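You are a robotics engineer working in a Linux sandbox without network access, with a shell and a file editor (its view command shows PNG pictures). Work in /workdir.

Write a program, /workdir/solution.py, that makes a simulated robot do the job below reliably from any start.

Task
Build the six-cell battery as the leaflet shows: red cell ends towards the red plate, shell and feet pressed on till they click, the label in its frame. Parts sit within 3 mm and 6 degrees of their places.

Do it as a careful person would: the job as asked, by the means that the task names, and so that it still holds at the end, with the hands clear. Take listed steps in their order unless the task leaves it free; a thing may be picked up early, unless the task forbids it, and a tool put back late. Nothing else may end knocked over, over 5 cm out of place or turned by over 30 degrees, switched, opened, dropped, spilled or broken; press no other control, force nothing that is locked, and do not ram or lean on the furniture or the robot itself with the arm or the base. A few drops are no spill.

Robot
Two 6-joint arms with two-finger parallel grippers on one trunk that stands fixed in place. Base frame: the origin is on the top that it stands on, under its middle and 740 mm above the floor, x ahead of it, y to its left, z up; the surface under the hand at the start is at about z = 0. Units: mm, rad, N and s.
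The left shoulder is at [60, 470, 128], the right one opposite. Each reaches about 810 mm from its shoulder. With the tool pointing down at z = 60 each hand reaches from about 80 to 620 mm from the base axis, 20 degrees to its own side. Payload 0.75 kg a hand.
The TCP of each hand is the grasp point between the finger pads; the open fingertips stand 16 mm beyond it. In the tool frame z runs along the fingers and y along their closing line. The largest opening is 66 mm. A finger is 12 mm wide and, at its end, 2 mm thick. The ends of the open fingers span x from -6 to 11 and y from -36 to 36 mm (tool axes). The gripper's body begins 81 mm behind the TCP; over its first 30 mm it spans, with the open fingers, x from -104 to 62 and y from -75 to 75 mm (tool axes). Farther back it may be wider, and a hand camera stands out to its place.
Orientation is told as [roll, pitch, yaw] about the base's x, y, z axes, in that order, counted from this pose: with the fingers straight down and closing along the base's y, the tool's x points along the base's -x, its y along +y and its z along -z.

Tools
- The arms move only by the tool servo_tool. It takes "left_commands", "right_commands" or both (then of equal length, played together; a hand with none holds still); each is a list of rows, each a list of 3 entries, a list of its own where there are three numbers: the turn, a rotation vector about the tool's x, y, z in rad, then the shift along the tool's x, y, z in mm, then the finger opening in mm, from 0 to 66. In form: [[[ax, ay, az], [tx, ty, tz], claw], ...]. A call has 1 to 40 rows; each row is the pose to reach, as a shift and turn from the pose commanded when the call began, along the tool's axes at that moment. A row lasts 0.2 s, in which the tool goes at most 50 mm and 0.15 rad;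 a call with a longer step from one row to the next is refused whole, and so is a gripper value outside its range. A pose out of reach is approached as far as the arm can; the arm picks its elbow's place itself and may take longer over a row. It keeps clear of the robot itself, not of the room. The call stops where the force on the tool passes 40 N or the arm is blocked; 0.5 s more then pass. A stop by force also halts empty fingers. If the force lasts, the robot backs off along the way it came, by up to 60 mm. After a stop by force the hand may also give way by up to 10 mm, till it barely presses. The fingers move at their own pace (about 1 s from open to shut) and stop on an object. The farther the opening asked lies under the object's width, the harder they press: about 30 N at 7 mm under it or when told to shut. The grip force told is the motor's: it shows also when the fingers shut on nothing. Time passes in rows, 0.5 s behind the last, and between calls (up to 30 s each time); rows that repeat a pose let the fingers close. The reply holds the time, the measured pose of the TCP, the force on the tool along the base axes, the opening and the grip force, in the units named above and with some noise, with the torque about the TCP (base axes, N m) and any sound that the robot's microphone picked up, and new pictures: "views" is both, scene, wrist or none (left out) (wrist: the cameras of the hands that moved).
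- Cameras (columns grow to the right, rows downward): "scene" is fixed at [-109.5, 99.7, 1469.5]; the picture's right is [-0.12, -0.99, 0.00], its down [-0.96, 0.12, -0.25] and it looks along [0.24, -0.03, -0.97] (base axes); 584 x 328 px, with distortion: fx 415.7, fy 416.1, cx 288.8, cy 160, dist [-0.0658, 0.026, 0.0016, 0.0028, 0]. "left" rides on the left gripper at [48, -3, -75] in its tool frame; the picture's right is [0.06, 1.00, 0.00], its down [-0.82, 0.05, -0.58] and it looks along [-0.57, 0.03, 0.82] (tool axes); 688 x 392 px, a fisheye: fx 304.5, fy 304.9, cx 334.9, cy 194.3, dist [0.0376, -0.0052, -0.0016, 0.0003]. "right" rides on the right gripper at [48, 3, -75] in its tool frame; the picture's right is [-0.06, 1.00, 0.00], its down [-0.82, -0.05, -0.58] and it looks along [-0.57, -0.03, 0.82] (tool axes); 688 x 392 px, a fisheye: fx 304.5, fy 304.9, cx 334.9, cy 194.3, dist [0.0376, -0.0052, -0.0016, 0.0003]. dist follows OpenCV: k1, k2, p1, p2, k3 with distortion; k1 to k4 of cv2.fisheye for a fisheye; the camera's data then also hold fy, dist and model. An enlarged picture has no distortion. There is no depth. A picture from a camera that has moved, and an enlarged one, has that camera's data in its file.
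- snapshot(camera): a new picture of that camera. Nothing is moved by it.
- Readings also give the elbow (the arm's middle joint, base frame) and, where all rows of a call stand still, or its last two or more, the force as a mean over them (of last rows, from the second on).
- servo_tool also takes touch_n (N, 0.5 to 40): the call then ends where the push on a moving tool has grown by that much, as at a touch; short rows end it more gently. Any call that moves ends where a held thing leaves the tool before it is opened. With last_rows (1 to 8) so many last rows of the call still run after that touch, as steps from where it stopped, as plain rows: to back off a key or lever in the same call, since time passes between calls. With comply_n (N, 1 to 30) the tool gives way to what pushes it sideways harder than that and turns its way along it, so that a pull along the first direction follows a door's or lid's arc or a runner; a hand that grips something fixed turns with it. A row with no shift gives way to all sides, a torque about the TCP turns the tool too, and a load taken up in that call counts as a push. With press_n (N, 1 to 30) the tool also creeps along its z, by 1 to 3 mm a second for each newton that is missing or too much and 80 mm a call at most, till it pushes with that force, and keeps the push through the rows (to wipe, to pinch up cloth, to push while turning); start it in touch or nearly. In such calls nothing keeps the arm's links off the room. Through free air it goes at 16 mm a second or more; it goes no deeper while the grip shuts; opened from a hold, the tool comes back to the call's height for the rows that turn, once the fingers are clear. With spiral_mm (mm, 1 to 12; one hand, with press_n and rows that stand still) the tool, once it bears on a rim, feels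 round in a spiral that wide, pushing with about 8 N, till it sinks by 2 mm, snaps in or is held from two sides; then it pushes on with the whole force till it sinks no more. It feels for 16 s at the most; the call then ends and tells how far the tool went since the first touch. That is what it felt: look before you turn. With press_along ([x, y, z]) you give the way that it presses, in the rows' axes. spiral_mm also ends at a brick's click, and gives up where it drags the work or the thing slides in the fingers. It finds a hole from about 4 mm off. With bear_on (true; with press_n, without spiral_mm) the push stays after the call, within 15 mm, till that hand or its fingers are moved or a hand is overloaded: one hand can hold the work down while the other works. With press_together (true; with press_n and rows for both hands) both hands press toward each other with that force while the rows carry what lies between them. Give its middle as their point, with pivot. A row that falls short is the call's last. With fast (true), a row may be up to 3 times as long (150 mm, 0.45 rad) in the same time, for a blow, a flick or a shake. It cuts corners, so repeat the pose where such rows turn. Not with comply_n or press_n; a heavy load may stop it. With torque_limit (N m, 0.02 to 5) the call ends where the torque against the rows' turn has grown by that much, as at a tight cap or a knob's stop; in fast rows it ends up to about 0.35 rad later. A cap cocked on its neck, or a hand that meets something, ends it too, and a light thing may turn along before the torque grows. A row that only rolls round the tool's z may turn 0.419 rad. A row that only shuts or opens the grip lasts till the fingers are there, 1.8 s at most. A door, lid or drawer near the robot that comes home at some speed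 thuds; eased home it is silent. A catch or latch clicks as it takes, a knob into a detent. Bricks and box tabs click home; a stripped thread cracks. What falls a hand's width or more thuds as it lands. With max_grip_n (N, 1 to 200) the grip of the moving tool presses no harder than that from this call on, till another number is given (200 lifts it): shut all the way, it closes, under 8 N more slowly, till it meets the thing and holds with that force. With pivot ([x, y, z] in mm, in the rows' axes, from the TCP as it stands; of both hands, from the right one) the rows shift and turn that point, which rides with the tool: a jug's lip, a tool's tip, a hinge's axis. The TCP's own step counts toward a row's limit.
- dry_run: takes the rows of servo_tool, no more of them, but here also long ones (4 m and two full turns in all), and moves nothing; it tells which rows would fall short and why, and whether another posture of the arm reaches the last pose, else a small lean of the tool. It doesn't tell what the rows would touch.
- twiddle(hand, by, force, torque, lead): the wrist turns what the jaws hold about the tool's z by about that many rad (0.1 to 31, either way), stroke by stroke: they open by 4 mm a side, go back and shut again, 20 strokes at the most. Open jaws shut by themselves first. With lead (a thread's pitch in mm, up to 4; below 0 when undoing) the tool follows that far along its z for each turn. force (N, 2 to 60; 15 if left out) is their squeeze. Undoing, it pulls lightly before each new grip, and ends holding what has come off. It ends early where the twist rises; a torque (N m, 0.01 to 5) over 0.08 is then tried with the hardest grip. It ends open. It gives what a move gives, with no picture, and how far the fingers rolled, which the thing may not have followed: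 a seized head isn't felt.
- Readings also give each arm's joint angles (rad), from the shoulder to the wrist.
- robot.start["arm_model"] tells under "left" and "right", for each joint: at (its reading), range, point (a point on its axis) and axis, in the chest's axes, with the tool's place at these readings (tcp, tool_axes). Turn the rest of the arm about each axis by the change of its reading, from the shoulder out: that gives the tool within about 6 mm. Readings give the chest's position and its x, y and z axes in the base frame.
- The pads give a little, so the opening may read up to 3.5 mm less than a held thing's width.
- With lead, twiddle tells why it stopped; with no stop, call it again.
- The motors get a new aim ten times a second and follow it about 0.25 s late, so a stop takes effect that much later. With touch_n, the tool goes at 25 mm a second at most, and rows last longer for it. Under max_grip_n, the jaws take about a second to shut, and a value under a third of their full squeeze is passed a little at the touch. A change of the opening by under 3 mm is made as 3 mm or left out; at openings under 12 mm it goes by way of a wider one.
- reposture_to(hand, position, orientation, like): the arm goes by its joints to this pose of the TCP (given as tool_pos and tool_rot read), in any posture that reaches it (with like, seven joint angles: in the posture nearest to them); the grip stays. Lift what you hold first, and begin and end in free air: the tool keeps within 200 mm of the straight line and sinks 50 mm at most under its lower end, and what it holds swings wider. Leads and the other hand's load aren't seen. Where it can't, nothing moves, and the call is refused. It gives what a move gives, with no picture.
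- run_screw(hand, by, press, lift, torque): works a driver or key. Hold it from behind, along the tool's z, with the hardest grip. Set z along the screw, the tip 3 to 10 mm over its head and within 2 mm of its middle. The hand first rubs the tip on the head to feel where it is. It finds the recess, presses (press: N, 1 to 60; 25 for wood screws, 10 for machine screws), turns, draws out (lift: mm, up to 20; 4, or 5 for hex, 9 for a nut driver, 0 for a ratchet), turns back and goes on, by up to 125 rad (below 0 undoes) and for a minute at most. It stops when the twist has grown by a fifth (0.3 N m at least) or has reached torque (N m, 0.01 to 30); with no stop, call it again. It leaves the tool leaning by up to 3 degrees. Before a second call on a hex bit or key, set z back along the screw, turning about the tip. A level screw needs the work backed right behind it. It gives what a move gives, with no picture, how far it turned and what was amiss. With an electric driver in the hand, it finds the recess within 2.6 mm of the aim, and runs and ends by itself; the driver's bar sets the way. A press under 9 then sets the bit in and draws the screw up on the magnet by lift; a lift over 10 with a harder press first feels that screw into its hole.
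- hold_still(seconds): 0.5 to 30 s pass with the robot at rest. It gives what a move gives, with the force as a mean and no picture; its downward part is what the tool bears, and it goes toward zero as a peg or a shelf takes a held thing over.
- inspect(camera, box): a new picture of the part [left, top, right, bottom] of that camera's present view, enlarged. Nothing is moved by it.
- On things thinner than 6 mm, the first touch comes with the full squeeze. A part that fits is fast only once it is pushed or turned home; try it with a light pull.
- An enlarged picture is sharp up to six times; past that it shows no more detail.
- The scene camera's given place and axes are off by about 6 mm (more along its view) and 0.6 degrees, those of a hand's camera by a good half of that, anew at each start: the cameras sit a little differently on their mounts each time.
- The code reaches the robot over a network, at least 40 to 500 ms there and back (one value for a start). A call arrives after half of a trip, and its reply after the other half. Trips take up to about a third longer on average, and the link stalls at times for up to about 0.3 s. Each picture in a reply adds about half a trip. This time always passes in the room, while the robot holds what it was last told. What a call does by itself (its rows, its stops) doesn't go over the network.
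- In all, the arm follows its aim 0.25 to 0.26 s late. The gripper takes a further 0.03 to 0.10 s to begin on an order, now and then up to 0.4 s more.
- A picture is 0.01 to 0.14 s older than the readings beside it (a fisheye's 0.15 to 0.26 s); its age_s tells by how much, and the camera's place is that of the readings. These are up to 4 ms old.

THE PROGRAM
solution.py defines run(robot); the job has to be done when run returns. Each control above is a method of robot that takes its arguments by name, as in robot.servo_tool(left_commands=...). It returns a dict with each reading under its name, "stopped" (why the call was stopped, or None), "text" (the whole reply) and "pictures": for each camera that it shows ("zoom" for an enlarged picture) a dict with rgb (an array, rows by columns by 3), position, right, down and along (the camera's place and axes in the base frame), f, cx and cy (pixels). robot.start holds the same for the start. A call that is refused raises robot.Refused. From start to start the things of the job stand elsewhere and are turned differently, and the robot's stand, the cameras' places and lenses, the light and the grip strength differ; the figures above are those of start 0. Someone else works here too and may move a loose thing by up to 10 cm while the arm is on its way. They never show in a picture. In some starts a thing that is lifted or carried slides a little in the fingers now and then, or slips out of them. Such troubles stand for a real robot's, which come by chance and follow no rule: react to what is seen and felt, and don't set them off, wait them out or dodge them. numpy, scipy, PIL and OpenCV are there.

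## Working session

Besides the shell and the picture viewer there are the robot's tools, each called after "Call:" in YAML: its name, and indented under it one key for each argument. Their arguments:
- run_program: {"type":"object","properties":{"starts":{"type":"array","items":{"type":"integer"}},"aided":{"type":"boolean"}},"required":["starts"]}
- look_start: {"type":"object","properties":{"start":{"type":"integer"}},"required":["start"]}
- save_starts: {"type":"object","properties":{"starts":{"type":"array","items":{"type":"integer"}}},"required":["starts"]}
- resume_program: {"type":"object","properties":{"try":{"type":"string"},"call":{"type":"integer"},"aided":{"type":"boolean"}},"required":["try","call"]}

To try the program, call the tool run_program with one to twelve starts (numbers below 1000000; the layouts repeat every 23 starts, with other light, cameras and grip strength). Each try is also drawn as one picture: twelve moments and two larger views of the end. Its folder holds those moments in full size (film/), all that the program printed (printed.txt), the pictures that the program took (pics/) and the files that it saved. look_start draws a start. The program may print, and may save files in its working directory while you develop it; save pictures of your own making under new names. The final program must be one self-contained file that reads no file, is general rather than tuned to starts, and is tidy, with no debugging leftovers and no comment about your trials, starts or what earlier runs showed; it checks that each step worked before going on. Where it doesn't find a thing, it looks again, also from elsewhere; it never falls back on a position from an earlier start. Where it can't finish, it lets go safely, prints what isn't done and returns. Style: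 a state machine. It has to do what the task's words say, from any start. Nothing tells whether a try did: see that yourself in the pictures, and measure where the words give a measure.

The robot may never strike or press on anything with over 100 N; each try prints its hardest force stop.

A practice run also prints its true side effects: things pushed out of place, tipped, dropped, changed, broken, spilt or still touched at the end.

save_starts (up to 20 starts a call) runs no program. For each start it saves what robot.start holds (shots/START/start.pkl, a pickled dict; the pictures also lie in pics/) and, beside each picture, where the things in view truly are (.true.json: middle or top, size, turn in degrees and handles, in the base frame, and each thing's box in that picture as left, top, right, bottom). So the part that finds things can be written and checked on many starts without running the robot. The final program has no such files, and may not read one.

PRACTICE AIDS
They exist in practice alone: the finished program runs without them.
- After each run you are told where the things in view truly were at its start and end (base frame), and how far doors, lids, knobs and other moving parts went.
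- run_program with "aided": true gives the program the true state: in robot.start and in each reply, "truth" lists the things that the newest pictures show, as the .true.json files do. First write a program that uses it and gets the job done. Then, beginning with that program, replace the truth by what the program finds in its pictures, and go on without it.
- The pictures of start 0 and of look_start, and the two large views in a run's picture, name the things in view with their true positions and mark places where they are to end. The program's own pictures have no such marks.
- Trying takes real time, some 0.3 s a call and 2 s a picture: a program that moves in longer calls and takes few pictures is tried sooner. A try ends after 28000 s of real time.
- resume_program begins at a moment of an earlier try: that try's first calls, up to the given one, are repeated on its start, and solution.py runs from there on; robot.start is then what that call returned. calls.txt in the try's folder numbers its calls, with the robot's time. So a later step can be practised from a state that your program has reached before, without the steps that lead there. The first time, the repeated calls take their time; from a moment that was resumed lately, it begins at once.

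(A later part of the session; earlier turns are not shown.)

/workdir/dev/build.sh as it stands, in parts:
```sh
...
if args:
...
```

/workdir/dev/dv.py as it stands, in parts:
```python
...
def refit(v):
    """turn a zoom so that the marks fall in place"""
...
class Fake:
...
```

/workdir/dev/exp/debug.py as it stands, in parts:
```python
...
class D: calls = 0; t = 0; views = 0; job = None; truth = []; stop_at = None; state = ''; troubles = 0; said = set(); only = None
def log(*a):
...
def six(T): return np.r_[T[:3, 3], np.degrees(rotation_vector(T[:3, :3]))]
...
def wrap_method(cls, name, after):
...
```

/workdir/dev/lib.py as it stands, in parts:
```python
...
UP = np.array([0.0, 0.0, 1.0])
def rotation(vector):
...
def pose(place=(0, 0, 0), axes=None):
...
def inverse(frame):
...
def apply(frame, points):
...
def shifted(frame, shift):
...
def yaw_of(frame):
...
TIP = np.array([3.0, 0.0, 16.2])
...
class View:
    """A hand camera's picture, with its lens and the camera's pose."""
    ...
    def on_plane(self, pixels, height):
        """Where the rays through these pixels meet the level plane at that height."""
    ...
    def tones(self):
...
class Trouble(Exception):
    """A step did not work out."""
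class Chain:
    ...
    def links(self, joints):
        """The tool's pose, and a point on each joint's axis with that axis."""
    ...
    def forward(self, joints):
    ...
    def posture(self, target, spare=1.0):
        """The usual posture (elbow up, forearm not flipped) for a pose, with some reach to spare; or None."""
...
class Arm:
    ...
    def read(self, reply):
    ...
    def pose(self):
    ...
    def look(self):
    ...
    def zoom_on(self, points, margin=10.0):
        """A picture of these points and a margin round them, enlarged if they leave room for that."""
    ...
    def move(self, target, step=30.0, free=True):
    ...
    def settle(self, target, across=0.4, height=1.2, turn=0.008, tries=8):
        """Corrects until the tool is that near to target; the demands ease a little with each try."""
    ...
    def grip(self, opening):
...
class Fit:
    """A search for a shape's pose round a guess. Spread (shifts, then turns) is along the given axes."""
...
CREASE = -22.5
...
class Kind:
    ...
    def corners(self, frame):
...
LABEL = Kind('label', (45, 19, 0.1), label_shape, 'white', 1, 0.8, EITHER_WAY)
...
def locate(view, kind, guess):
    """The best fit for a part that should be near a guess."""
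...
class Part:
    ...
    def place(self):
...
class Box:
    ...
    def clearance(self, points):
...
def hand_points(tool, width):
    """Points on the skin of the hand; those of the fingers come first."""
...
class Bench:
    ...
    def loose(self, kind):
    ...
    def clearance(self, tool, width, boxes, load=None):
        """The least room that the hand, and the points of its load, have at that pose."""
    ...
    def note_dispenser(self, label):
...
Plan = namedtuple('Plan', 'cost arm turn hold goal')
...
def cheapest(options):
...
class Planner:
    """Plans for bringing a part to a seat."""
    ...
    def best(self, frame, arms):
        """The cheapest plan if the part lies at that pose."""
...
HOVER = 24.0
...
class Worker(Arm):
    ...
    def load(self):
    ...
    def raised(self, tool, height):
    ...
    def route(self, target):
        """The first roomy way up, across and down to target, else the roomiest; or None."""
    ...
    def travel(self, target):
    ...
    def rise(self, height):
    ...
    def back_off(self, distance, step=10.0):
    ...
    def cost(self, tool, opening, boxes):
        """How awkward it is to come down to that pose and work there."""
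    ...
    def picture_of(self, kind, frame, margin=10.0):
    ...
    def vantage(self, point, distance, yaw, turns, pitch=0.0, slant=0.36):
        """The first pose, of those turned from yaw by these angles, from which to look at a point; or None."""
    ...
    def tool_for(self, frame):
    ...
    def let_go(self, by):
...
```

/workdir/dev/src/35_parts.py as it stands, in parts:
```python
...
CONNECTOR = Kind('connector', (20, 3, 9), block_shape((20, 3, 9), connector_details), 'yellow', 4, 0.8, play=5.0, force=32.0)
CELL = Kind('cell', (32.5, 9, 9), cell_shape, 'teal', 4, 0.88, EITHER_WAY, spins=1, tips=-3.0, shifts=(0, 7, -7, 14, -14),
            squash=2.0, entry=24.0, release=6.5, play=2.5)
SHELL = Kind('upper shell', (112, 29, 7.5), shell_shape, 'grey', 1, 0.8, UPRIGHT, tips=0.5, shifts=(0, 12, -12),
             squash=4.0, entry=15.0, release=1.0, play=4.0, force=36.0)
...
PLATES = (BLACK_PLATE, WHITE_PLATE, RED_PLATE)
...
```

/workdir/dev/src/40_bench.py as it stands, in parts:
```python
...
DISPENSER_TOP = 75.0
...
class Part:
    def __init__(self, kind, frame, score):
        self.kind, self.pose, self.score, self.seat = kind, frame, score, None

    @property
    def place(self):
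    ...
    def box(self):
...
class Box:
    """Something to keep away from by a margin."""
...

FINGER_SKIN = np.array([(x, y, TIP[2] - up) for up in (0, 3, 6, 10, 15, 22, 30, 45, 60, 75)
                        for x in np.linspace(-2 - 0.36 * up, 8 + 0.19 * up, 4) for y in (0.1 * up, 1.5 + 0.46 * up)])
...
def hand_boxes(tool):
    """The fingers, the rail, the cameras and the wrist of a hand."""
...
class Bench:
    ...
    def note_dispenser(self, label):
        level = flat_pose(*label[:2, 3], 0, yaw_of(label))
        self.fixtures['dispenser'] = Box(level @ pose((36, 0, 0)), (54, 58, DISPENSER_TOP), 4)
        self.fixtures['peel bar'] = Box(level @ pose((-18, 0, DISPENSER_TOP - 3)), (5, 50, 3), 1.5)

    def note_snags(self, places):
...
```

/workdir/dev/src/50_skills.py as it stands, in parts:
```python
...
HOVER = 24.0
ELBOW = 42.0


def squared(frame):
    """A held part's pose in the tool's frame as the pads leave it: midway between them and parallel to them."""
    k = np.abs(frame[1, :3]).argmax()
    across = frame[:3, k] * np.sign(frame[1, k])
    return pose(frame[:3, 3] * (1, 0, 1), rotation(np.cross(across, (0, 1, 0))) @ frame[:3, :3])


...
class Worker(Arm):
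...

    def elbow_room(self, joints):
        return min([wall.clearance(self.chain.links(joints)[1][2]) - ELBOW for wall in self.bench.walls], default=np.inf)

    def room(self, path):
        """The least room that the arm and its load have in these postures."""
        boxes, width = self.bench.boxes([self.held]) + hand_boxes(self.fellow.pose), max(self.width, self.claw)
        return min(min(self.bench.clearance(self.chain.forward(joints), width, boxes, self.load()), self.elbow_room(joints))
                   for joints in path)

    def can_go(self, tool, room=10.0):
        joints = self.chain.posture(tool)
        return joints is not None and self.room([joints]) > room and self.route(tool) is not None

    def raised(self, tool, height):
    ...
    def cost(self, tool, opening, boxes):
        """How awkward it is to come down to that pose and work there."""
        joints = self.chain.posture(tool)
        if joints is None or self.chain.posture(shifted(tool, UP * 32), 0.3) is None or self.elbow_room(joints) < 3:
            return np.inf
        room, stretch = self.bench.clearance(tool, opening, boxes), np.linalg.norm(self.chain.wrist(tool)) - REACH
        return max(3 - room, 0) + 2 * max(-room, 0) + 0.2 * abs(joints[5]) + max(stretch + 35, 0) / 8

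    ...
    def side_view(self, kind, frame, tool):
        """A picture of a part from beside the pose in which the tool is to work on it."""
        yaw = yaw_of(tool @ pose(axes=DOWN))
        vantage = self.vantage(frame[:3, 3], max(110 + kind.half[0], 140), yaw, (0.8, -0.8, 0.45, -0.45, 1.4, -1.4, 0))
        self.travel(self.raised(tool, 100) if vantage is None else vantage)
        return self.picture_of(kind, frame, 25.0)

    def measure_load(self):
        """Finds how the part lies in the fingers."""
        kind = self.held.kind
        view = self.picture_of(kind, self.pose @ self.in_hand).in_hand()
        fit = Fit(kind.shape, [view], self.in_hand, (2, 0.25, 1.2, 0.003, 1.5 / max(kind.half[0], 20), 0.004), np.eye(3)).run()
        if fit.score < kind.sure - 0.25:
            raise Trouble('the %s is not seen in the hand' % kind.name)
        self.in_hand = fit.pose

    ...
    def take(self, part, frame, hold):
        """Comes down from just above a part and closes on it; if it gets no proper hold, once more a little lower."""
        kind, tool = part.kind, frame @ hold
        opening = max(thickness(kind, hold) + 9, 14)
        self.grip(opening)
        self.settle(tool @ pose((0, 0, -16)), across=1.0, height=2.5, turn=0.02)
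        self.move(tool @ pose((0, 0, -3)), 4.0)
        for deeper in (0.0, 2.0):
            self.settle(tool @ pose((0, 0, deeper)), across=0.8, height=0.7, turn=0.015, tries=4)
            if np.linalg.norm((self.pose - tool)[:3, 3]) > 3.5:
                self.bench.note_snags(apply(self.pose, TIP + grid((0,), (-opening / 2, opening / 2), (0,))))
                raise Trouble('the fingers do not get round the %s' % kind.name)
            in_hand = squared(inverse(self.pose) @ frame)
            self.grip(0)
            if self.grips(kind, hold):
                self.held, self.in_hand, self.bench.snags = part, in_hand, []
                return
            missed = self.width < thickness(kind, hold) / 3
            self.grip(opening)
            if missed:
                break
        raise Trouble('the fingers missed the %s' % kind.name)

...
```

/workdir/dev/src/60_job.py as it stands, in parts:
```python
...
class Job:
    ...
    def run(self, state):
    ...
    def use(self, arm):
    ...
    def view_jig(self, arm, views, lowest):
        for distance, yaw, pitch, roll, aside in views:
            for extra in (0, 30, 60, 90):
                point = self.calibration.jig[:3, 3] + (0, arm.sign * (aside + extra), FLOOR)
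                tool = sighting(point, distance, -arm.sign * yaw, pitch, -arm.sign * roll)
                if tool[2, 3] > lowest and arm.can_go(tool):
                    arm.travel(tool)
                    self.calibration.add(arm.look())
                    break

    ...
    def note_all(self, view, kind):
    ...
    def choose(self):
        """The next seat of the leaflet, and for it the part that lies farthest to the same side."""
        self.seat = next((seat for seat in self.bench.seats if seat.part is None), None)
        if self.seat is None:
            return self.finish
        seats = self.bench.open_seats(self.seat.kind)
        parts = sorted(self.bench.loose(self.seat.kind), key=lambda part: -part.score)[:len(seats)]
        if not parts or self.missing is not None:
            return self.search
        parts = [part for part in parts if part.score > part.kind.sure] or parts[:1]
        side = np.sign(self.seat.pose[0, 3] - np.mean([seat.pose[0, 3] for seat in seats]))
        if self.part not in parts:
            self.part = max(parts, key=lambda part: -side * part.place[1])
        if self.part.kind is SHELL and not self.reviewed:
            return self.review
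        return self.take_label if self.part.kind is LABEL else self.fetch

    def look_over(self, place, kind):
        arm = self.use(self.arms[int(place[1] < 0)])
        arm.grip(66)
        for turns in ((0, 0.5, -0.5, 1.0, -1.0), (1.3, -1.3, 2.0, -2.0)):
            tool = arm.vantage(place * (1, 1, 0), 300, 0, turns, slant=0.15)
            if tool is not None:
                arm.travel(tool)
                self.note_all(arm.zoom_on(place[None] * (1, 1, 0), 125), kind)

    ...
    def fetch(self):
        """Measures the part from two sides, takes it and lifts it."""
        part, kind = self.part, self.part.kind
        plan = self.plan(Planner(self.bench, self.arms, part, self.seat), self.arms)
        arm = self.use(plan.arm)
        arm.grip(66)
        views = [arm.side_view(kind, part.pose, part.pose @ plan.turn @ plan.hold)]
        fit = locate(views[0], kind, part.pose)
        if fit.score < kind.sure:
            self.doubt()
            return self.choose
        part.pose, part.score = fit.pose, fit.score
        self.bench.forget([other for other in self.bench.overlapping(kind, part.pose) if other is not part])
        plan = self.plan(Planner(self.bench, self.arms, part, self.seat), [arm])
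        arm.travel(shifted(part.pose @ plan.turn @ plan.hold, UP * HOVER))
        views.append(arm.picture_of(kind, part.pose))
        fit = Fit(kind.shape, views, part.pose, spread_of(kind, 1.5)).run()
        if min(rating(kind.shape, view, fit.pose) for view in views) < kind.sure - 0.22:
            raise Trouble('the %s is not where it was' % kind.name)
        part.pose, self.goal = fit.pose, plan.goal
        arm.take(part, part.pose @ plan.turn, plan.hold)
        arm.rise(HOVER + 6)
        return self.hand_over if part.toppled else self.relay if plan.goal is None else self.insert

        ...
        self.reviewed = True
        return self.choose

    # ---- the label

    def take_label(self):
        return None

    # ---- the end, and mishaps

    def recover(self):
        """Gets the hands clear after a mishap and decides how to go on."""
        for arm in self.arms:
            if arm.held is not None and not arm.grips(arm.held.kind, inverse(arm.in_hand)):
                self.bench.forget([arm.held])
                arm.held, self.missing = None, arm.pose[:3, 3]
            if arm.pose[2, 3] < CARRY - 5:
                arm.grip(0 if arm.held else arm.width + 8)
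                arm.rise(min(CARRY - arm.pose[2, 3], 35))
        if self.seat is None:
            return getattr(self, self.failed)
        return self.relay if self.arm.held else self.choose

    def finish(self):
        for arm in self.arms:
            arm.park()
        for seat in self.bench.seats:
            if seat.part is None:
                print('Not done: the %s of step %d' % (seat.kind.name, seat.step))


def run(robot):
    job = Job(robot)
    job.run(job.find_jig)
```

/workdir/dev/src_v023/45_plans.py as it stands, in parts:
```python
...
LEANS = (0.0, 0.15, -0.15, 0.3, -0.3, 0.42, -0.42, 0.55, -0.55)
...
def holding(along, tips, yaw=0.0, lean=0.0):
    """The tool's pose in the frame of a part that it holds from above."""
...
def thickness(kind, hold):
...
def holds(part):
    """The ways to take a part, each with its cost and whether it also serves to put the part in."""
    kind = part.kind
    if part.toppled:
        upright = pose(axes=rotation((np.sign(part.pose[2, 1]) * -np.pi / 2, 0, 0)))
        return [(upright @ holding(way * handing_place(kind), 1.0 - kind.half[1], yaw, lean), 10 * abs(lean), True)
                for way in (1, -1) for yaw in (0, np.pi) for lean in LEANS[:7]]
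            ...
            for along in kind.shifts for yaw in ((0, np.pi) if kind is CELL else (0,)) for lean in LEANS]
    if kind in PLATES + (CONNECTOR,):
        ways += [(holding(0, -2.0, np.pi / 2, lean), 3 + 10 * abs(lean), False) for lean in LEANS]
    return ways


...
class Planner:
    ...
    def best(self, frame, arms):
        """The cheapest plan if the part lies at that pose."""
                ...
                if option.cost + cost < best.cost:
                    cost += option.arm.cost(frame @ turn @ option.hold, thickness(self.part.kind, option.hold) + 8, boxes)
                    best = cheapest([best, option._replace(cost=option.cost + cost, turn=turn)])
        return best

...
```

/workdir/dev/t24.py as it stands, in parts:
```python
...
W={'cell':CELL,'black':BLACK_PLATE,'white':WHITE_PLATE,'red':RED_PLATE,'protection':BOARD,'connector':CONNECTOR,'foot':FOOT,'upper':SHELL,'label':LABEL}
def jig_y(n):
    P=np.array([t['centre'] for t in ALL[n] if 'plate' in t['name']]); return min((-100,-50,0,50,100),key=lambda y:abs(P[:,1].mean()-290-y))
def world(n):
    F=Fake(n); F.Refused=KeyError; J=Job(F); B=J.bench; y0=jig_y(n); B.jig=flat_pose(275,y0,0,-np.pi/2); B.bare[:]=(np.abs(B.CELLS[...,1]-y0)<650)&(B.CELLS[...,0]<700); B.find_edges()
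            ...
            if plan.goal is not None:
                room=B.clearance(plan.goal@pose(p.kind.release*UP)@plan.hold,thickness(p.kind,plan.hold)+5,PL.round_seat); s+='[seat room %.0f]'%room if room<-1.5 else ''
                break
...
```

View /workdir/pics/a.png

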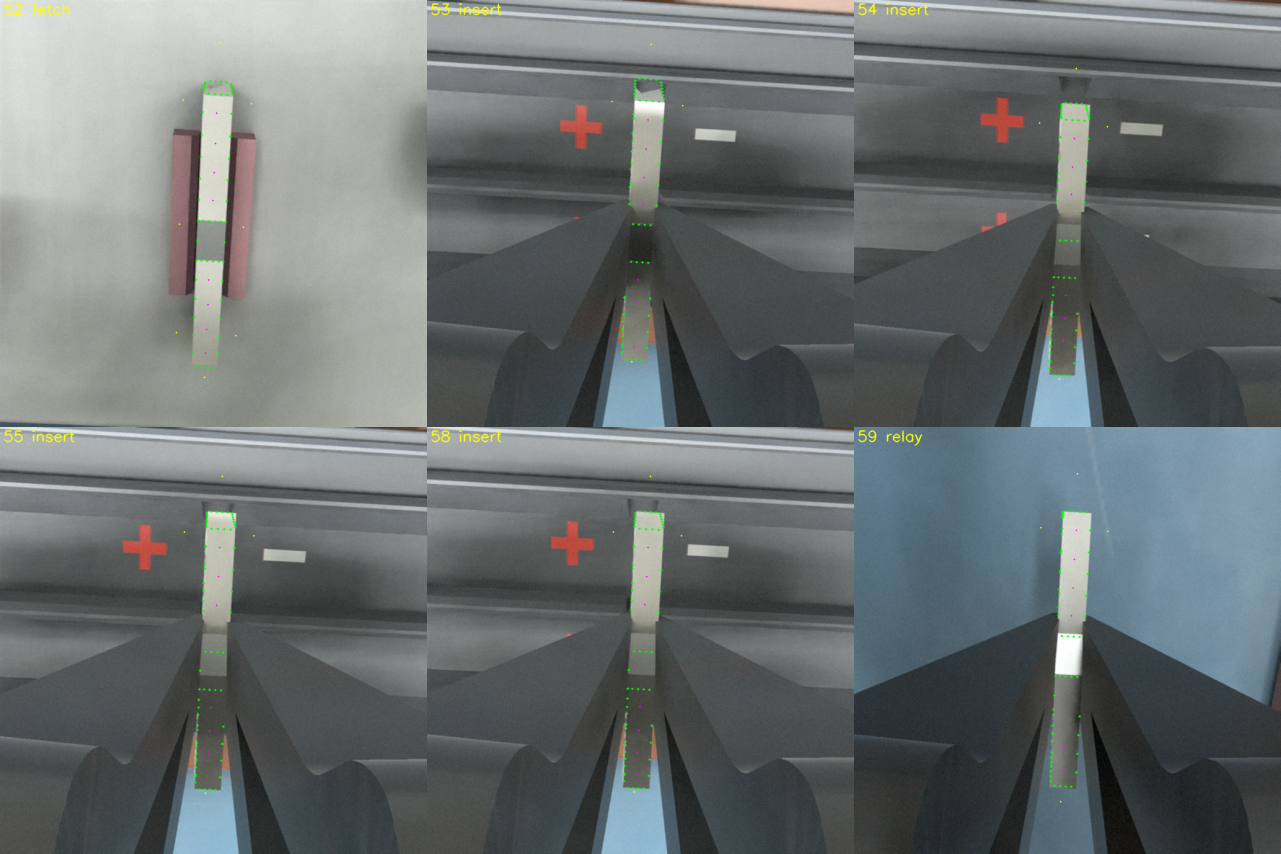

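View /workdir/pics/m.png

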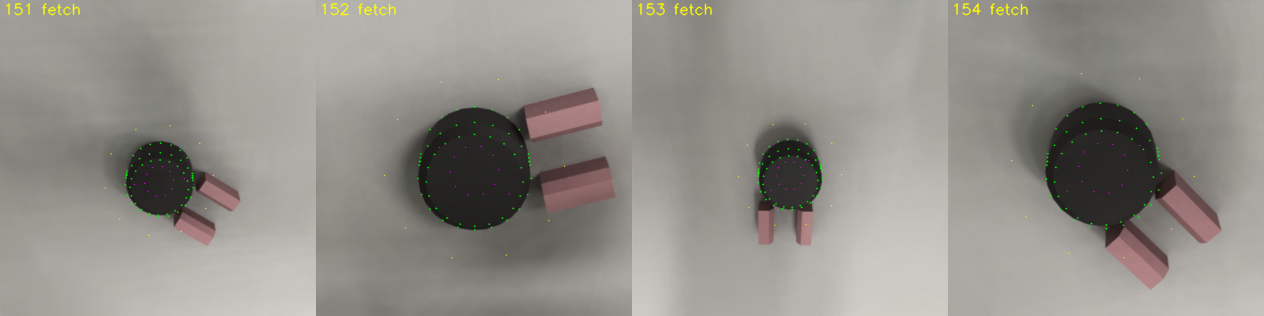

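```bash
cd /workdir
cp -r dev/src dev/src_v024
cat > dev/src/55_label.py <<'E'
# --------------------------------------------------------------------------- handling the label
# The label's x runs from the end that overhangs the dispenser to the free end. Pinched at the first,
# it bends at a crease; the rest of it is the flap.

PINCH = 12.0  # how far the fingers reach over the label's end
TAKING, LAYING = 0.5, 0.7  # how steeply the fingers point down while taking it and while laying it
FLAP = LABEL.half[0] - CREASE
PEEL = ((0, 0, 8), (-5, 0, 20), (-15, 0, 40), (-30, 0, 70))


def bent(angle):
    """A turn about the crease."""
    return pose((CREASE, 0, 0), rotation((0, angle, 0))) @ pose((-CREASE, 0, 0))


def pinching(flip):
    """The tool's pose in the frame of the label's pinched end."""
    return pose((PINCH - LABEL.half[0], 0, 0), np.array([(0, 0, 1), (flip, 0, 0), (0, flip, 0)])) @ pose(-TIP)


def laying(goal, slope):
    """The pose of the pinched end while the flap rises at that slope from its free end, which is in its place."""
    return goal @ pose((FLAP * (1 - np.cos(slope)), 0, FLAP * np.sin(slope) + 0.5)) @ bent(LAYING)


def label_plan(bench, arms, label, seat):
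    """The arm, the hold and the way round with which the label is best taken and laid."""
    boxes = [box for box in bench.boxes([label]) if box is not bench.fixtures.get('overhang')]
    plans = []
    for arm in arms:
        goal = max((bench.goal(seat) @ spin for spin in LABEL.spins), key=lambda goal: -arm.sign * goal[1, 0])
        for hold in (pinching(1), pinching(-1)):
            ends = label.pose @ bent(TAKING), laying(goal, 0.0), laying(goal, 0.9)
            plans.append(Plan(sum(arm.cost(end @ hold, 12, boxes) for end in ends), arm, None, hold, goal))
    return cheapest(plans)
E
python3 - <<'E'
import re
p='/workdir/dev/src/60_job.py'; s=open(p).read()
old=s[s.index("    def take_label(self):"):s.index("    # ---- the end, and mishaps")]
new='''    def take_label(self):
        """Pinches the label's overhanging end and peels the label off the dispenser."""
        part = self.part
        plan = label_plan(self.bench, self.arms, part, self.seat)
        if plan.cost == np.inf:
            raise Trouble('the label is out of reach')
        arm, self.goal = self.use(plan.arm), plan.goal
        arm.grip(66)
        arm.travel(arm.vantage(part.place, 170, 0, (0, 0.5, -0.5, 1.0, -1.0)))
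        fit = locate(arm.picture_of(LABEL, part.pose, 25.0), LABEL, part.pose)
        if fit.score < LABEL.sure:
            raise Trouble('the label is not on its dispenser')
        part.pose = fit.pose
        self.bench.note_dispenser(part.pose)
        arm.grip(32)
        arm.travel(part.pose @ bent(TAKING) @ plan.hold @ pose((0, 0, -35)))
        part.pose = Fit(LABEL.shape, [arm.picture_of(LABEL, part.pose)], part.pose, (2, 2, 2, 0.01, 0.01, 0.02)).run().pose
        tool = part.pose @ bent(TAKING) @ plan.hold
        arm.settle(tool @ pose((0, 0, -20)), across=1.0, height=1.0, turn=0.02)
        arm.move(tool, 4.0)
        arm.settle(tool, across=0.8, height=0.8, turn=0.015, tries=4)
        arm.grip(0)
        arm.held, arm.in_hand = part, inverse(plan.hold)
        for shift in PEEL:
            arm.move(shifted(tool, part.pose[:3, :3] @ shift), 4.0, free=False)
        return self.lay_label

    def measure_flap(self, slope):
        """The other hand looks at the hanging label; gives the flap's slope."""
        arm = self.arm
        flap = arm.pose @ arm.in_hand @ bent(slope - LAYING)
        fit = Fit(flap_shape, [arm.fellow.picture_of(LABEL, flap, 15.0)], flap, (2.5, 2.5, 2, 0.03, 0.1, 0.06)).run()
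        log('    flap %.2f' % fit.score, six(inverse(flap) @ fit.pose), 'slope %.2f' % -np.arcsin(fit.pose[2, 0]))
        if fit.score < 0.7:
            raise Trouble('the label is not seen in the hand')
        slope = -np.arcsin(fit.pose[2, 0])
        arm.in_hand = inverse(arm.pose) @ fit.pose @ bent(LAYING - slope)
        return slope

    def lay_label(self):
        """Sets the label's free end down in the frame and rolls the rest down behind it."""
        arm, helper, slope = self.arm, self.arm.fellow, LAYING + 0.15
        arm.rise(35)
        arm.travel(arm.raised(arm.tool_for(laying(self.goal, slope)), 170))
        arm.move(shifted(arm.tool_for(laying(self.goal, slope)), UP * 20), 10.0)
        helper.grip(66)
        helper.travel(helper.vantage(apply(self.goal, (10, 0, 20)), 170, yaw_of(self.goal) + np.pi, (0, 0.3, -0.3), -0.35))
        for height in (8, 3):
            slope = self.measure_flap(slope)
            arm.settle(shifted(arm.tool_for(laying(self.goal, slope)), UP * height), across=0.5, height=0.8)
        slope = self.measure_flap(slope)
        for share in np.linspace(1, 0, 7):
            arm.move(arm.tool_for(laying(self.goal, share * slope)), 3.0, free=False)
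        arm.settle(arm.tool_for(laying(self.goal, 0.0)), across=0.6, height=0.8, tries=3)
        return self.release_label

    def release_label(self):
        arm = self.arm
        arm.let_go(8.0)
        arm.back_off(20, 2.0)
        arm.rise(HOVER)
        return self.smooth_label

    def smooth_label(self):
        return None

'''
open(p,'w').write(s.replace(old,new))
E
cat > dev/t51.py <<'E'
from t24 import *
for n in range(23):
    J=world(n); B=J.bench
    for s in B.seats[:-1]:
        p=B.loose(s.kind)[0]; p.seat,s.part,p.pose=s,p,B.goal(s)
    p=B.loose(LABEL)[0]; out=[]
    plan=label_plan(B,J.arms,p,B.seats[-1]); arm=plan.arm
    if plan.cost==np.inf: print(n,'NONE'); continue
    T=p.pose@bent(TAKING)@plan.hold; L=laying(plan.goal,0)@plan.hold
    bx=[b for b in B.boxes([p]) if b is not B.fixtures.get('overhang')]
    for a in J.arms: a.joints=a.chain.posture(a.parking)
    v=arm.vantage(p.place,170,0,(0,.5,-.5,1,-1)); arm.joints=arm.chain.posture(v); arm.claw=arm.width=32
    r=arm.route(T@pose((0,0,-35)))
    room=arm.room(r) if r else None
    arm.joints=arm.chain.posture(shifted(laying(plan.goal,.85)@plan.hold,UP*20)); h=arm.fellow
    hv=h.vantage(apply(plan.goal,(10,0,20)),170,yaw_of(plan.goal)+np.pi,(0,.3,-.3),-.35)
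    print(n,jig_y(n),p.place.round(),arm.side,'flip',plan.hold[1,0],'cost %.1f'%plan.cost,'room %.0f %.0f'%(B.clearance(T,32,bx),B.clearance(L,12,bx)),'route',room and round(room),arm.chain.posture(T).round(1),arm.chain.posture(L).round(1),None if hv is None else hv[:3,3].round())
E
dev/build.sh d && cd dev && python3 t51.py
```

```text
2095 solution.py
0 -100 [ 463. -133.   75.] right flip 1.0 cost 3.2 room 15 1 route 20 [ 1.   0.3  2.1 -1.7  0.7 -2.5] [ 0.7  0.1  2.4  1.6  0.6 -0.7] [275. -49. 125.]
1 -100 [357. -39.  75.] left flip -1.0 cost 3.1 room 15 1 route 15 [ 1.4  0.7  1.3 -1.2  1.2 -2.8] [ 1.   0.5  1.7  1.3  0.4 -0.1] [ 275. -151.  125.]
2 0 [435. -16.  75.] right flip 1.0 cost 3.1 room 15 1 route 23 [ 1.2  0.5  1.6 -1.4  0.9 -2.7] [ 0.9  0.3  2.1  1.6  0.5 -0.5] [275.  51. 125.]
3 0 [413. -74.  75.] right flip 1.0 cost 3.1 room 15 1 route 22 [ 1.3  0.6  1.5 -1.2  1.3 -2.7] [ 0.9  0.3  2.1  1.6  0.5 -0.5] [275.  51. 125.]
4 0 [413.   6.  75.] left flip -1.0 cost 3.1 room 15 1 route 23 [ 1.3  0.5  1.6 -1.3  1.  -2.7] [ 0.9  0.3  2.1  1.6  0.5 -0.5] [275. -51. 125.]Traceback (most recent call last):
  File "/workdir/dev/t51.py", line 5, in <module>
    p=B.loose(s.kind)[0]; p.seat,s.part,p.pose=s,p,B.goal(s)
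      ~~~~~~~~~~~~~~~^^^
IndexError: list index out of range
```

```bash
cd /workdir && python3 - <<'E'
p='dev/src/40_bench.py'; s=open(p).read()
s=s.replace("for up in (0, 3, 6, 10, 15, 22, 30, 45, 60, 75)","for up in (0, 3, 6, 10, 15, 22, 30, 38, 45, 52, 60, 75)")
s=s.replace("""        self.fixtures['peel bar'] = Box(level @ pose((-18, 0, DISPENSER_TOP - 3)), (5, 50, 3), 1.5)
""","""        self.fixtures['peel bar'] = Box(level @ pose((-18, 0, 0)), (5, 50, DISPENSER_TOP), 1.5)
        self.fixtures['overhang'] = Box(level @ pose((-30, 0, 0)), (15, 19, DISPENSER_TOP + 1), 6)
""")
open(p,'w').write(s)
E
dev/build.sh d && cd dev && sed -i 's/p=B.loose(s.kind)\[0\]; p.seat/p=(B.loose(s.kind)+[Part(s.kind,pose(),1)])[0]; p.seat/' t51.py && python3 t51.py | tail -18 | cut -c1-110; cat > t52.py <<'E'
from t24 import *
for n in range(23):
    J=world(n); B=J.bench; L=B.loose(LABEL)[0]
    tip=apply(inverse(B.jig)@L.pose,[(-45,-19,0),(-45,19,0),(-23,-50,0),(-23,50,0)])
    if tip[:,1].min()<100: print(n,jig_y(n),tip[:,:2].round().tolist())
E
python3 t52.py
```

```text
2096 solution.py
5 -100 [ 467. -143.   75.] right flip 1.0 cost 3.2 room 15 1 route 15 [ 1.   0.3  2.  -1.6  0.8 -2.5] [ 0.7  0
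6 -50 [ 375. -129.   75.] right flip 1.0 cost 3.1 room 15 1 route 16 [ 1.3  0.3  2.  -1.3  1.1 -2.5] [ 0.8  0.
7 0 [374.   9.  75.] left flip -1.0 cost 3.1 room 15 1 route 18 [ 1.4  0.6  1.6 -1.2  1.1 -2.7] [ 0.9  0.3  2.
8 -50 [396. -53.  75.] right flip 1.0 cost 3.2 room 15 1 route 16 [ 1.3  0.6  1.6 -1.2  1.2 -2.7] [ 0.8  0.2  
9 -100 [ 464. -100.   75.] right flip 1.0 cost 3.2 room 15 1 route 18 [ 1.1  0.5  1.7 -1.3  1.1 -2.7] [ 0.7  0
10 0 [363.   0.  75.] right flip 1.0 cost 3.1 room 15 1 route 18 [ 1.4  0.6  1.6 -1.2  1.1 -2.7] [ 0.9  0.3  2
11 100 [474. 110.  75.] left flip -1.0 cost 3.2 room 15 1 route 17 [ 1.1  0.4  1.9 -1.5  0.9 -2.6] [ 0.7  0.1 
12 0 [410. -16.  75.] right flip 1.0 cost 3.1 room 15 1 route 18 [ 1.3  0.6  1.5 -1.2  1.2 -2.7] [ 0.9  0.3  2
13 100 [477.  73.  75.] left flip -1.0 cost 3.2 room 15 1 route 18 [ 1.1  0.6  1.5 -1.2  1.2 -2.7] [ 0.7  0.1 
14 -100 [429. -93.  75.] right flip 1.0 cost 3.2 room 15 1 route 16 [ 1.2  0.6  1.6 -1.2  1.3 -2.6] [ 0.7  0.1
15 0 [370. -15.  75.] right flip 1.0 cost 3.1 room 15 1 route 15 [ 1.4  0.7  1.4 -1.1  1.3 -2.7] [ 0.9  0.3  2
16 100 [467.  58.  75.] left flip -1.0 cost 3.2 room 15 1 route 17 [ 1.1  0.5  1.7 -1.4  0.8 -2.7] [ 0.7  0.1 
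17 0 [364. -59.  75.] right flip 1.0 cost 3.1 room 15 1 route 15 [ 1.3  0.3  2.  -1.4  0.9 -2.5] [ 0.9  0.3  2
18 -100 [363. -86.  75.] right flip 1.0 cost 3.2 room 15 1 route 16 [ 1.4  0.4  2.  -1.3  1.1 -2.5] [ 0.7  0.1
19 -100 [ 453. -119.   75.] right flip 1.0 cost 3.2 room 15 1 route 15 [ 1.   0.3  2.1 -1.7  0.7 -2.5] [ 0.7  
20 100 [433.  64.  75.] left flip -1.0 cost 3.2 room 15 1 route 18 [ 1.2  0.4  1.8 -1.4  0.9 -2.6] [ 0.7  0.1 
21 -100 [391. -90.  75.] right flip 1.0 cost 3.2 room 15 1 route 16 [ 1.3  0.4  1.8 -1.3  1.1 -2.6] [ 0.7  0.1
22 -50 [ 418. -111.   75.] right flip 1.0 cost 3.1 room 15 1 route 16 [ 1.2  0.4  2.  -1.4  1.  -2.5] [ 0.8  0
1 -100 [[-42.0, 37.0], [-80.0, 37.0], [-11.0, 59.0], [-111.0, 59.0]]
3 0 [[81.0, 90.0], [44.0, 99.0], [116.0, 103.0], [20.0, 129.0]]
4 0 [[7.0, 91.0], [-30.0, 96.0], [41.0, 109.0], [-58.0, 121.0]]
6 -50 [[94.0, 54.0], [56.0, 57.0], [127.0, 73.0], [27.0, 81.0]]
7 0 [[9.0, 54.0], [-29.0, 54.0], [41.0, 75.0], [-59.0, 77.0]]
8 -50 [[14.0, 73.0], [-24.0, 80.0], [48.0, 90.0], [-50.0, 107.0]]
10 0 [[21.0, 44.0], [-17.0, 42.0], [51.0, 67.0], [-49.0, 63.0]]
12 0 [[32.0, 89.0], [-6.0, 91.0], [64.0, 109.0], [-35.0, 116.0]]
15 0 [[27.0, 48.0], [-11.0, 54.0], [61.0, 64.0], [-38.0, 80.0]]
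17 0 [[86.0, 48.0], [49.0, 41.0], [112.0, 76.0], [14.0, 57.0]]
18 -100 [[7.0, 44.0], [-31.0, 42.0], [37.0, 67.0], [-63.0, 63.0]]
21 -100 [[4.0, 69.0], [-34.0, 73.0], [37.0, 88.0], [-62.0, 98.0]]
22 -50 [[80.0, 98.0], [42.0, 98.0], [111.0, 120.0], [11.0, 120.0]]
```

```bash
cd /workdir/dev && python3 - <<'E'
import pickle,json,glob
L=pickle.load(open('layouts.pkl','rb'))
for n in range(23):
    print(n,[(t['name'],t['centre']) for t in L[n] if any(w in t['name'] for w in ('lower','leaflet','jig'))], len(L[n]))
E
ls ../shots/1 ../shots/1/pics; cat t21.py | head -30
```

```text
0 [] 16
1 [] 16
2 [] 16
3 [] 16
4 [] 16
5 [('lower shell', [275.0, -100.0, 15.0])] 16
6 [] 16
7 [] 16
8 [] 16
9 [] 16
10 [] 16
11 [] 16
12 [('leaflet', [587.0, 357.0, 133.0])] 16
13 [] 16
14 [] 16
15 [] 16
16 [] 16
17 [] 16
18 [] 16
19 [] 16
20 [] 16
21 [] 16
22 [] 16
../shots/1:
pics
start.pkl

../shots/1/pics:
000_left.json
000_left.png
000_left.true.json
000_right.json
000_right.png
000_right.true.json
000_scene.json
000_scene.png
000_scene.true.json
from dv import *
J=job_at('020',589,'fetch'); a=J.arms[0]; p=J.make_plan(J.part,J.arms); tool=p.frame@p.hold
v=a.vantage(J.part.place,142,yaw_of(tool@pose(axes=DOWN)),(0.8,-0.8)); print(six(v), a.chain.wrist(v), a.chain.posture(v))
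for room,path in a.routes(v):
    print(room)
    for j in path[-8:]:
        T=a.chain.forward(j); P=hand_points(T,66)-a.chain.shoulder*(1,1,0); d=np.hypot(P[:,0],P[:,1]); print(T[:3,3],j,P[d.argmin()],a.chain.links(j)[1][2]-a.chain.shoulder)
    break
V=load('020',[49,50,51,52,56,57])
for i,v in V.items():
    T=np.dstack(v.tones()); m=(v.colour('white')>.2)|(v.colour('pale')>.5); print(i,np.percentile(T[m][:,:2]*100,[5,50,95],axis=0).T.ravel())
ims=[np.clip(128+V[i].tones()[1]*-1500-90,0,255).astype(np.uint8) for i in V]; show(ims,3,.45)
```

```bash
cd /workdir/dev && python3 - <<'E'
from dv import *
out={}; ims=[]
for n in range(23):
    S=Fake(n).start; pts=[]
    for cam,p in S['pictures'].items():
        v=View(p); t=v.tones(); m=(t.r>.33)&(t.r<.75)&(t.b<-.2)&(t.b>-.7)
        r,c=np.nonzero(m); P=v.on_plane(np.c_[c,r],8); P=P[(abs(P[:,0]-275)<55)&(abs(P[:,1])<260)]; pts.append(P)
    P=np.vstack(pts); sc={y:(abs(P[:,1]-y)<132).sum() for y in (-100,-50,0,50,100)}
    print(n,len(P),np.percentile(P[:,1],[1,99]).round() if len(P) else None,sc)
E
```

```text
0 1449 [-211.   69.] {-100: np.int64(1212), -50: np.int64(1370), 0: np.int64(1204), 50: np.int64(1009), 100: np.int64(712)}
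1 1797 [-227.   35.] {-100: np.int64(1658), -50: np.int64(1587), 0: np.int64(1106), 50: np.int64(784), 100: np.int64(493)}
2 1924 [-115.  146.] {-100: np.int64(1096), -50: np.int64(1497), 0: np.int64(1748), 50: np.int64(1774), 100: np.int64(1443)}
3 2925 [-183.   71.] {-100: np.int64(2549), -50: np.int64(2882), 0: np.int64(2511), 50: np.int64(1900), 100: np.int64(1193)}
4 1594 [-172.   90.] {-100: np.int64(1018), -50: np.int64(1276), 0: np.int64(1461), 50: np.int64(1273), 100: np.int64(982)}
5 2051 [-226.   21.] {-100: np.int64(2050), -50: np.int64(1766), 0: np.int64(1311), 50: np.int64(783), 100: np.int64(503)}
6 1361 [-214.   25.] {-100: np.int64(1361), -50: np.int64(1260), 0: np.int64(1010), 50: np.int64(707), 100: np.int64(417)}
7 1852 [-112.  139.] {-100: np.int64(1317), -50: np.int64(1578), 0: np.int64(1773), 50: np.int64(1694), 100: np.int64(1228)}
8 916 [-167.   66.] {-100: np.int64(667), -50: np.int64(912), 0: np.int64(724), 50: np.int64(573), 100: np.int64(391)}
9 1407 [-229.   24.] {-100: np.int64(1407), -50: np.int64(1294), 0: np.int64(1028), 50: np.int64(719), 100: np.int64(417)}
10 2008 [-141.  160.] {-100: np.int64(1400), -50: np.int64(1715), 0: np.int64(1645), 50: np.int64(1554), 100: np.int64(1233)}
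11 1016 [  9. 222.] {-100: np.int64(53), -50: np.int64(249), 0: np.int64(545), 50: np.int64(800), 100: np.int64(1016)}
12 26 [126. 131.] {-100: np.int64(0), -50: np.int64(0), 0: np.int64(26), 50: np.int64(26), 100: np.int64(26)}
13 613 [ -5. 228.] {-100: np.int64(30), -50: np.int64(170), 0: np.int64(381), 50: np.int64(550), 100: np.int64(611)}
14 1677 [-215.   53.] {-100: np.int64(1289), -50: np.int64(1568), 0: np.int64(1381), 50: np.int64(1050), 100: np.int64(718)}
15 1346 [-116.  134.] {-100: np.int64(772), -50: np.int64(1091), 0: np.int64(1321), 50: np.int64(1294), 100: np.int64(1051)}
16 747 [-24. 210.] {-100: np.int64(93), -50: np.int64(294), 0: np.int64(540), 50: np.int64(723), 100: np.int64(747)}
17 1126 [-126.  135.] {-100: np.int64(885), -50: np.int64(1001), 0: np.int64(1090), 50: np.int64(890), 100: np.int64(636)}
18 1766 [-234.   29.] {-100: np.int64(1741), -50: np.int64(1692), 0: np.int64(1294), 50: np.int64(800), 100: np.int64(335)}
19 378 [-223.   44.] {-100: np.int64(314), -50: np.int64(313), 0: np.int64(263), 50: np.int64(244), 100: np.int64(205)}
20 790 [-38. 202.] {-100: np.int64(252), -50: np.int64(480), 0: np.int64(705), 50: np.int64(756), 100: np.int64(762)}
21 3012 [-206.   38.] {-100: np.int64(2919), -50: np.int64(2859), 0: np.int64(2305), 50: np.int64(1652), 100: np.int64(930)}
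22 1153 [-248.    2.] {-100: np.int64(1108), -50: np.int64(818), 0: np.int64(624), 50: np.int64(413), 100: np.int64(302)}
```

```bash
cd /workdir && python3 - <<'E'
def sub(p,*pairs):
    p='dev/src/'+p; s=open(p).read()
    for a,b in pairs:
        assert s.count(a)==1,(p,a,s.count(a)); s=s.replace(a,b)
    open(p,'w').write(s)
sub('35_parts.py',("tips=0.5, shifts=(0, 12, -12),","tips=0.5, shifts=(0, 12, -12, 26, -26, 40, -40),"))
sub('40_bench.py',("""        self.kind, self.pose, self.score, self.seat = kind, frame, score, None
""","""        self.kind, self.pose, self.score, self.seat = kind, frame, score, None
        self.failures = []  # the arms that have failed to take it
"""))
sub('45_plans.py',("""    if kind in PLATES + (CONNECTOR,):
        ways += [(holding(0, -2.0, np.pi / 2, lean), 3 + 10 * abs(lean), False) for lean in LEANS]
""","""    if kind is CELL:
        ways += [(pose(axes=rotation((roll, 0, 0))) @ hold, cost + 2.5, serves) for hold, cost, serves in ways for roll in (0.2, -0.2)]
    if kind in PLATES + (CONNECTOR,):
        ways += [(holding(0, -2.0, np.pi / 2, lean), 3 + 10 * abs(lean), False) for lean in LEANS]
    if kind is CONNECTOR:
        ways += [(holding(0, 3.5, np.pi / 2, lean), 6 + 10 * abs(lean), True) for lean in LEANS[:5]]
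"""),
("""                    cost += option.arm.cost(""","""                    cost += 5 * self.part.failures.count(option.arm)
                    cost += option.arm.cost("""))
sub('50_skills.py',('''def squared(frame):
    """A held part's pose in the tool's frame as the pads leave it: midway between them and parallel to them."""
    k = np.abs(frame[1, :3]).argmax()
    across = frame[:3, k] * np.sign(frame[1, k])
''','''def squared(frame, hold):
    """A held part's pose in the tool's frame as the pads leave it: midway between them and parallel to them."""
    across = frame[:3, :3] @ hold[:3, 1]
'''),
("squared(inverse(self.pose) @ frame)","squared(inverse(self.pose) @ frame, hold)"),
('''    def elbow_room(self, joints):
        return min([wall.clearance(self.chain.links(joints)[1][2]) - ELBOW for wall in self.bench.walls], default=np.inf)

    def room(self, path):
        """The least room that the arm and its load have in these postures."""
        boxes, width = self.bench.boxes([self.held]) + hand_boxes(self.fellow.pose), max(self.width, self.claw)
        return min(min(self.bench.clearance(self.chain.forward(joints), width, boxes, self.load()), self.elbow_room(joints))
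                   for joints in path)

    def can_go(self, tool, room=10.0):
        joints = self.chain.posture(tool)
        return joints is not None and self.room([joints]) > room and self.route(tool) is not None
''','''    def forearm_room(self, joints):
        forearm = np.linspace(*self.chain.links(joints)[1][[2, 4]], 9)
        return min(box.clearance(forearm).min() for box in self.bench.walls + [self.bench.fixtures['trunk']]) - FOREARM

    def room(self, path, width=0.0):
        """The least room that the arm and its load have in these postures."""
        boxes, width = self.bench.boxes([self.held]) + hand_boxes(self.fellow.pose), max(self.width, self.claw, width)
        return min(min(self.bench.clearance(self.chain.forward(joints), width, boxes, self.load()), self.forearm_room(joints))
                   for joints in path)

    def can_go(self, tool):
        """Whether the hand can get to that pose and open wide there."""
        joints = self.chain.posture(tool)
        return joints is not None and self.room([joints], 66) > 10 and self.route(tool) is not None

    def open_for(self, tool):
        """Opens the fingers as wide as there is room for at that pose."""
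        boxes = list(self.bench.fixtures.values())
        self.grip(next((width for width in range(66, 20, -6) if self.bench.clearance(tool, width, boxes) > 0), 20))
'''),
("ELBOW = 42.0","FOREARM = 42.0"),("self.elbow_room(joints) < 3","self.forearm_room(joints) < 3"),
("""        self.travel(self.raised(tool, 100) if vantage is None else vantage)
""","""        self.travel(self.raised(tool, 110) if vantage is None else vantage)
        self.grip(66)
"""),
("""        fit = Fit(kind.shape, [view], self.in_hand, (2, 0.25, 1.2, 0.003, 1.5 / max(kind.half[0], 20), 0.004), np.eye(3)).run()
""","""        turn = 1.5 / max(kind.half[0], 20)
        fit, slid = (Fit(kind.shape, [view], self.in_hand, spread, np.eye(3)).run() for spread in
                     ((2, 0.25, 1.2, 0.003, turn, 0.004), (4, 0.25, 3, 0.003, 2.5 * turn, 0.004)))
        fit = slid if slid.score > fit.score + 0.05 else fit
"""))
sub('60_job.py',("""        arm = self.use(self.arms[int(place[1] < 0)])
        arm.grip(66)
""","""        arm = self.use(self.arms[int(place[1] < 0)])
"""),
("""                arm.travel(tool)
                self.note_all(arm.zoom_on(""","""                arm.travel(tool)
                arm.grip(66)
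                self.note_all(arm.zoom_on("""),
("""        arm = self.use(plan.arm)
        arm.grip(66)
        views = [arm.side""","""        arm = self.use(plan.arm)
        views = [arm.side"""),
("""        arm.travel(shifted(part.pose @ plan.turn @ plan.hold, UP * HOVER))
""","""        hover = shifted(part.pose @ plan.turn @ plan.hold, UP * HOVER)
        arm.open_for(hover)
        arm.travel(hover)
"""),
("""        arm.grip(66)
        views = [arm.picture_of(kind, self.goal)""","""        arm.open_for(arm.pose)
        views = [arm.picture_of(kind, self.goal)"""),
("""        arm.grip(66)
        arm.travel(arm.vantage(part.place, 170, 0, (0, 0.5, -0.5, 1.0, -1.0)))
""","""        arm.travel(arm.vantage(part.place, 170, 0, (0, 0.5, -0.5, 1.0, -1.0)))
        arm.grip(66)
"""),
("""        if self.seat is None:
            return getattr""","""        if self.failed == 'fetch':
            self.part.failures.append(self.arm)
        if self.seat is None:
            return getattr"""))
s=open('dev/t24.py').read()
a=s.index('def jig_y'); b=s.index('def world')
s=s[:a]+"def jig_y(n): return (-100,-100,0,-50,-50,-100,-100,0,-50,-100,0,100,0,100,-100,0,100,0,-100,-100,100,-100,-100)[n]\n"+s[b:]
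s=s.replace("""s+='[seat room %.0f]'%room if room<-1.5 else ''""","""room=B.clearance(plan.goal@pose(p.kind.release*UP)@plan.hold,thickness(p.kind,plan.hold)+5,list(B.fixtures.values())); s+='[seat room %.0f s%.0f l%.1f least%.0f]'%(room,apply(plan.hold,TIP)[0],lean,PL.least) if room<0 or PL.least>4.5 else ''""")
open('dev/t24.py','w').write(s)
E
dev/build.sh d && cd dev && export OMP_NUM_THREADS=1 && (python3 t24.py 1 6 7 10 15 > /tmp/a.txt & python3 t24.py 17 18 3 21 9 > /tmp/b.txt; wait; cat /tmp/a.txt /tmp/b.txt)
```

```text
2115 solution.py
1 -100 bla:l whi:l whi:lr red:lr boa:r con:r cel:r[seat room 22 s0 l0.2 least12] cel:r cel:l(5 l0.2 r0.0 room5)[seat room 14 s0 l0.2 least12] cel:l cel:l[seat room -1 s0 l0.2 least12] cel:l upp:r foo:r foo:r 7s
6 -100 bla:l whi:l whi:lr red:lr boa:rH con:r cel:r[seat room 15 s0 l0.2 least12] cel:r cel:r[seat room 4 s0 l0.0 least12] cel:l(5 l0.3 r0.2 room5) cel:l[seat room 22 s0 l0.2 least12] cel:l upp:r foo:r foo:r 9s
7 0 bla:l whi:l whi:l red:lr boa:rH con:r cel:r[seat room 22 s0 l0.2 least12] cel:r cel:l[seat room 3 s-14 l0.0 least12] cel:l cel:l[seat room 21 s0 l0.2 least12] cel:l upp:r[seat room 4 s26 l0.1 least6] foo:l foo:r 10s
10 0 bla:l whi:l whi:l red:lr boa:r con:r cel:r[seat room 22 s0 l0.2 least12] cel:l cel:l[seat room 4 s0 l0.2 least12] cel:l cel:l[seat room 22 s0 l0.2 least12] cel:l upp:r[seat room 7 s40 l0.1 least8] foo:r foo:r 9s
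15 0 bla:l whi:l whi:l red:lr boa:r con:r cel:r[seat room 19 s0 l0.2 least12] cel:l cel:l[seat room 9 s0 l0.2 least12] cel:l cel:l[seat room 22 s0 l0.2 least12] cel:l upp:r[seat room 9 s40 l0.0 least6] foo:r foo:r 9s
17 0 bla:l whi:l whi:l red:lr boa:r con:rr[seat room 2 s0 l0.0 least8] cel:r[seat room 7 s0 l0.2 least12] cel:l cel:l[seat room 21 s0 l0.2 least12] cel:l cel:l[seat room 22 s0 l0.2 least12] cel:l upp:r foo:r foo:r 9s
18 -100 bla:l whi:l whi:lr red:lr boa:r con:r cel:r[seat room 22 s0 l0.2 least12] cel:r cel:r[seat room 6 s0 l0.4 least12] cel:l cel:l[seat room 16 s0 l0.0 least12] cel:l upp:r[seat room 7 s26 l0.1 least6] foo:r foo:r 8s
3 -50 bla:l whi:l whi:l(7 l0.4 r0.0 room19) red:lr boa:r con:r cel:r[seat room 22 s0 l0.2 least12] cel:r(7 l0.1 r0.4 room2) cel:l[seat room 22 s0 l0.2 least12] cel:l cel:l[seat room 22 s0 l0.4 least12] cel:l upp:r foo:r foo:r 9s
21 -100 bla:l whi:l whi:lr red:lr boa:r con:r cel:r[seat room 22 s0 l0.2 least12] cel:r cel:l(34 l0.4 r0.4 room-6)[seat room 5 s-14 l0.4 least12] cel:l cel:l[seat room 22 s0 l0.2 least12] cel:l upp:r foo:r foo:r 12s
9 -100 bla:l whi:l whi:lr red:lr boa:r con:r(16 l0.3 r0.1 room2) cel:r[seat room 22 s0 l0.2 least12] cel:r cel:r[seat room 22 s0 l0.2 least12] cel:r cel:l[seat room 25 s0 l0.0 least12] cel:l upp:r foo:r foo:r 9s
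```

```bash
cd /workdir/dev && cat > t53.py <<'E'
from t24 import *
n=int(sys.argv[1]); J=world(n); B=J.bench
print('label',six(B.loose(LABEL)[0].pose))
for p in B.loose(CELL):
    PL=Planner(B,J.arms,p,B.seats[7]); plan=PL.best(p.pose,J.arms); T=p.pose@plan.turn@plan.hold
    P=hand_points(T,26); print(six(p.pose).round(),round(plan.cost),{k:round(b.clearance(P).min()) for k,b in B.fixtures.items() if b.clearance(P).min()<3},[ (q.kind.name,round(q.box().clearance(P).min())) for q in B.parts if q is not p and q.box().clearance(P).min()<3], 'jig',[round(b.clearance(P).min()) for b in B.boxes()[-2:]])
E
python3 t53.py 21; python3 t53.py 3; ls ../shots/21/pics
```

```text
label [391. -90.  75.   0.   0.  -6.]
[106. 154.   9.   0.   0.  -6.] 4 {} [] jig [132, 118]
[402. 369.   9.   0.   0. 145.] 9 {} [] jig [291, 277]
[ 87. -59.   9.   0.   0.  21.] 2 {} [] jig [77, 82]
[474. 199.   9.   0.   0.  81.] 38 {'leaflet': -6, 'stand': -3} [] jig [100, 88]
[284. 221.  15.   0.   0.  24.] 9 {} [] jig [150, 143]
[151. 257.   9.   0.   0. 119.] 9 {} [] jig [166, 156]
label [413. -74.  75.   0.   0. -15.]
[153. -24.   9.   0.   0.  -9.] 1 {} [] jig [72, 62]
[433.  48.   9.   0.   0.  94.] 7 {'dispenser': 3, 'overhang': 2} [] jig [42, 42]
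[296.  96.   9.   0.   0.  12.] 8 {} [] jig [12, 3]
[ 67. 334.   9.   0.   0.  44.] 5 {} [] jig [247, 230]
[104.  94.   9.   0.   0.   4.] 2 {} [] jig [88, 94]
[ 131.  220.    9.   -0.   -0. -138.] 5 {} [] jig [145, 134]
000_left.json
000_left.png
000_left.true.json
000_right.json
000_right.png
000_right.true.json
000_scene.json
000_scene.png
000_scene.true.json
```

```bash
cd /workdir && cat > dev/exp/e9.py <<'E'
Part.failures = []
def lab():
    return [(t['centre'], t['yaw'], t['tilt']) for t in D.truth if t['name'] == 'rating label']
def spy_move(s, r, *a, **k):
    J = D.job
    if _sys._getframe(2).f_code.co_name in ('settle', 'follow'): return
    if D.state in ('lay_label', 'release_label') and np.linalg.norm((s.fellow.pose - s.fellow.parking)[:3, 3]) > 40:
        v = s.fellow.zoom_on(LABEL.corners(J.goal @ pose((-10, 0, 10))), 25); log('      view', v.id, 'tips', apply(inverse(J.goal) @ s.pose, TIP), 'F', s.force, lab())
    elif D.state == 'take_label':
        v = s.look(); log('      view', v.id, 'tips', apply(s.pose, TIP), 'F', s.force, lab())
wrap_method(Arm, 'move', spy_move)
wrap_method(Arm, 'grip', lambda s, r, w: spy_move(s, r) if w < 20 else None)
E
dev/build.sh d 024_start9:770:take_label dev/exp/e9.py; tail -3 runs/024_start9/calls.txt; grep -c . runs/024_start9/calls.txt
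```

```text
resume at (770, 'take_label', 133)
2131 solution.py
768 1690.9 s servo_tool
769 1692.9 s servo_tool
770 1694.9 s servo_tool
770
```

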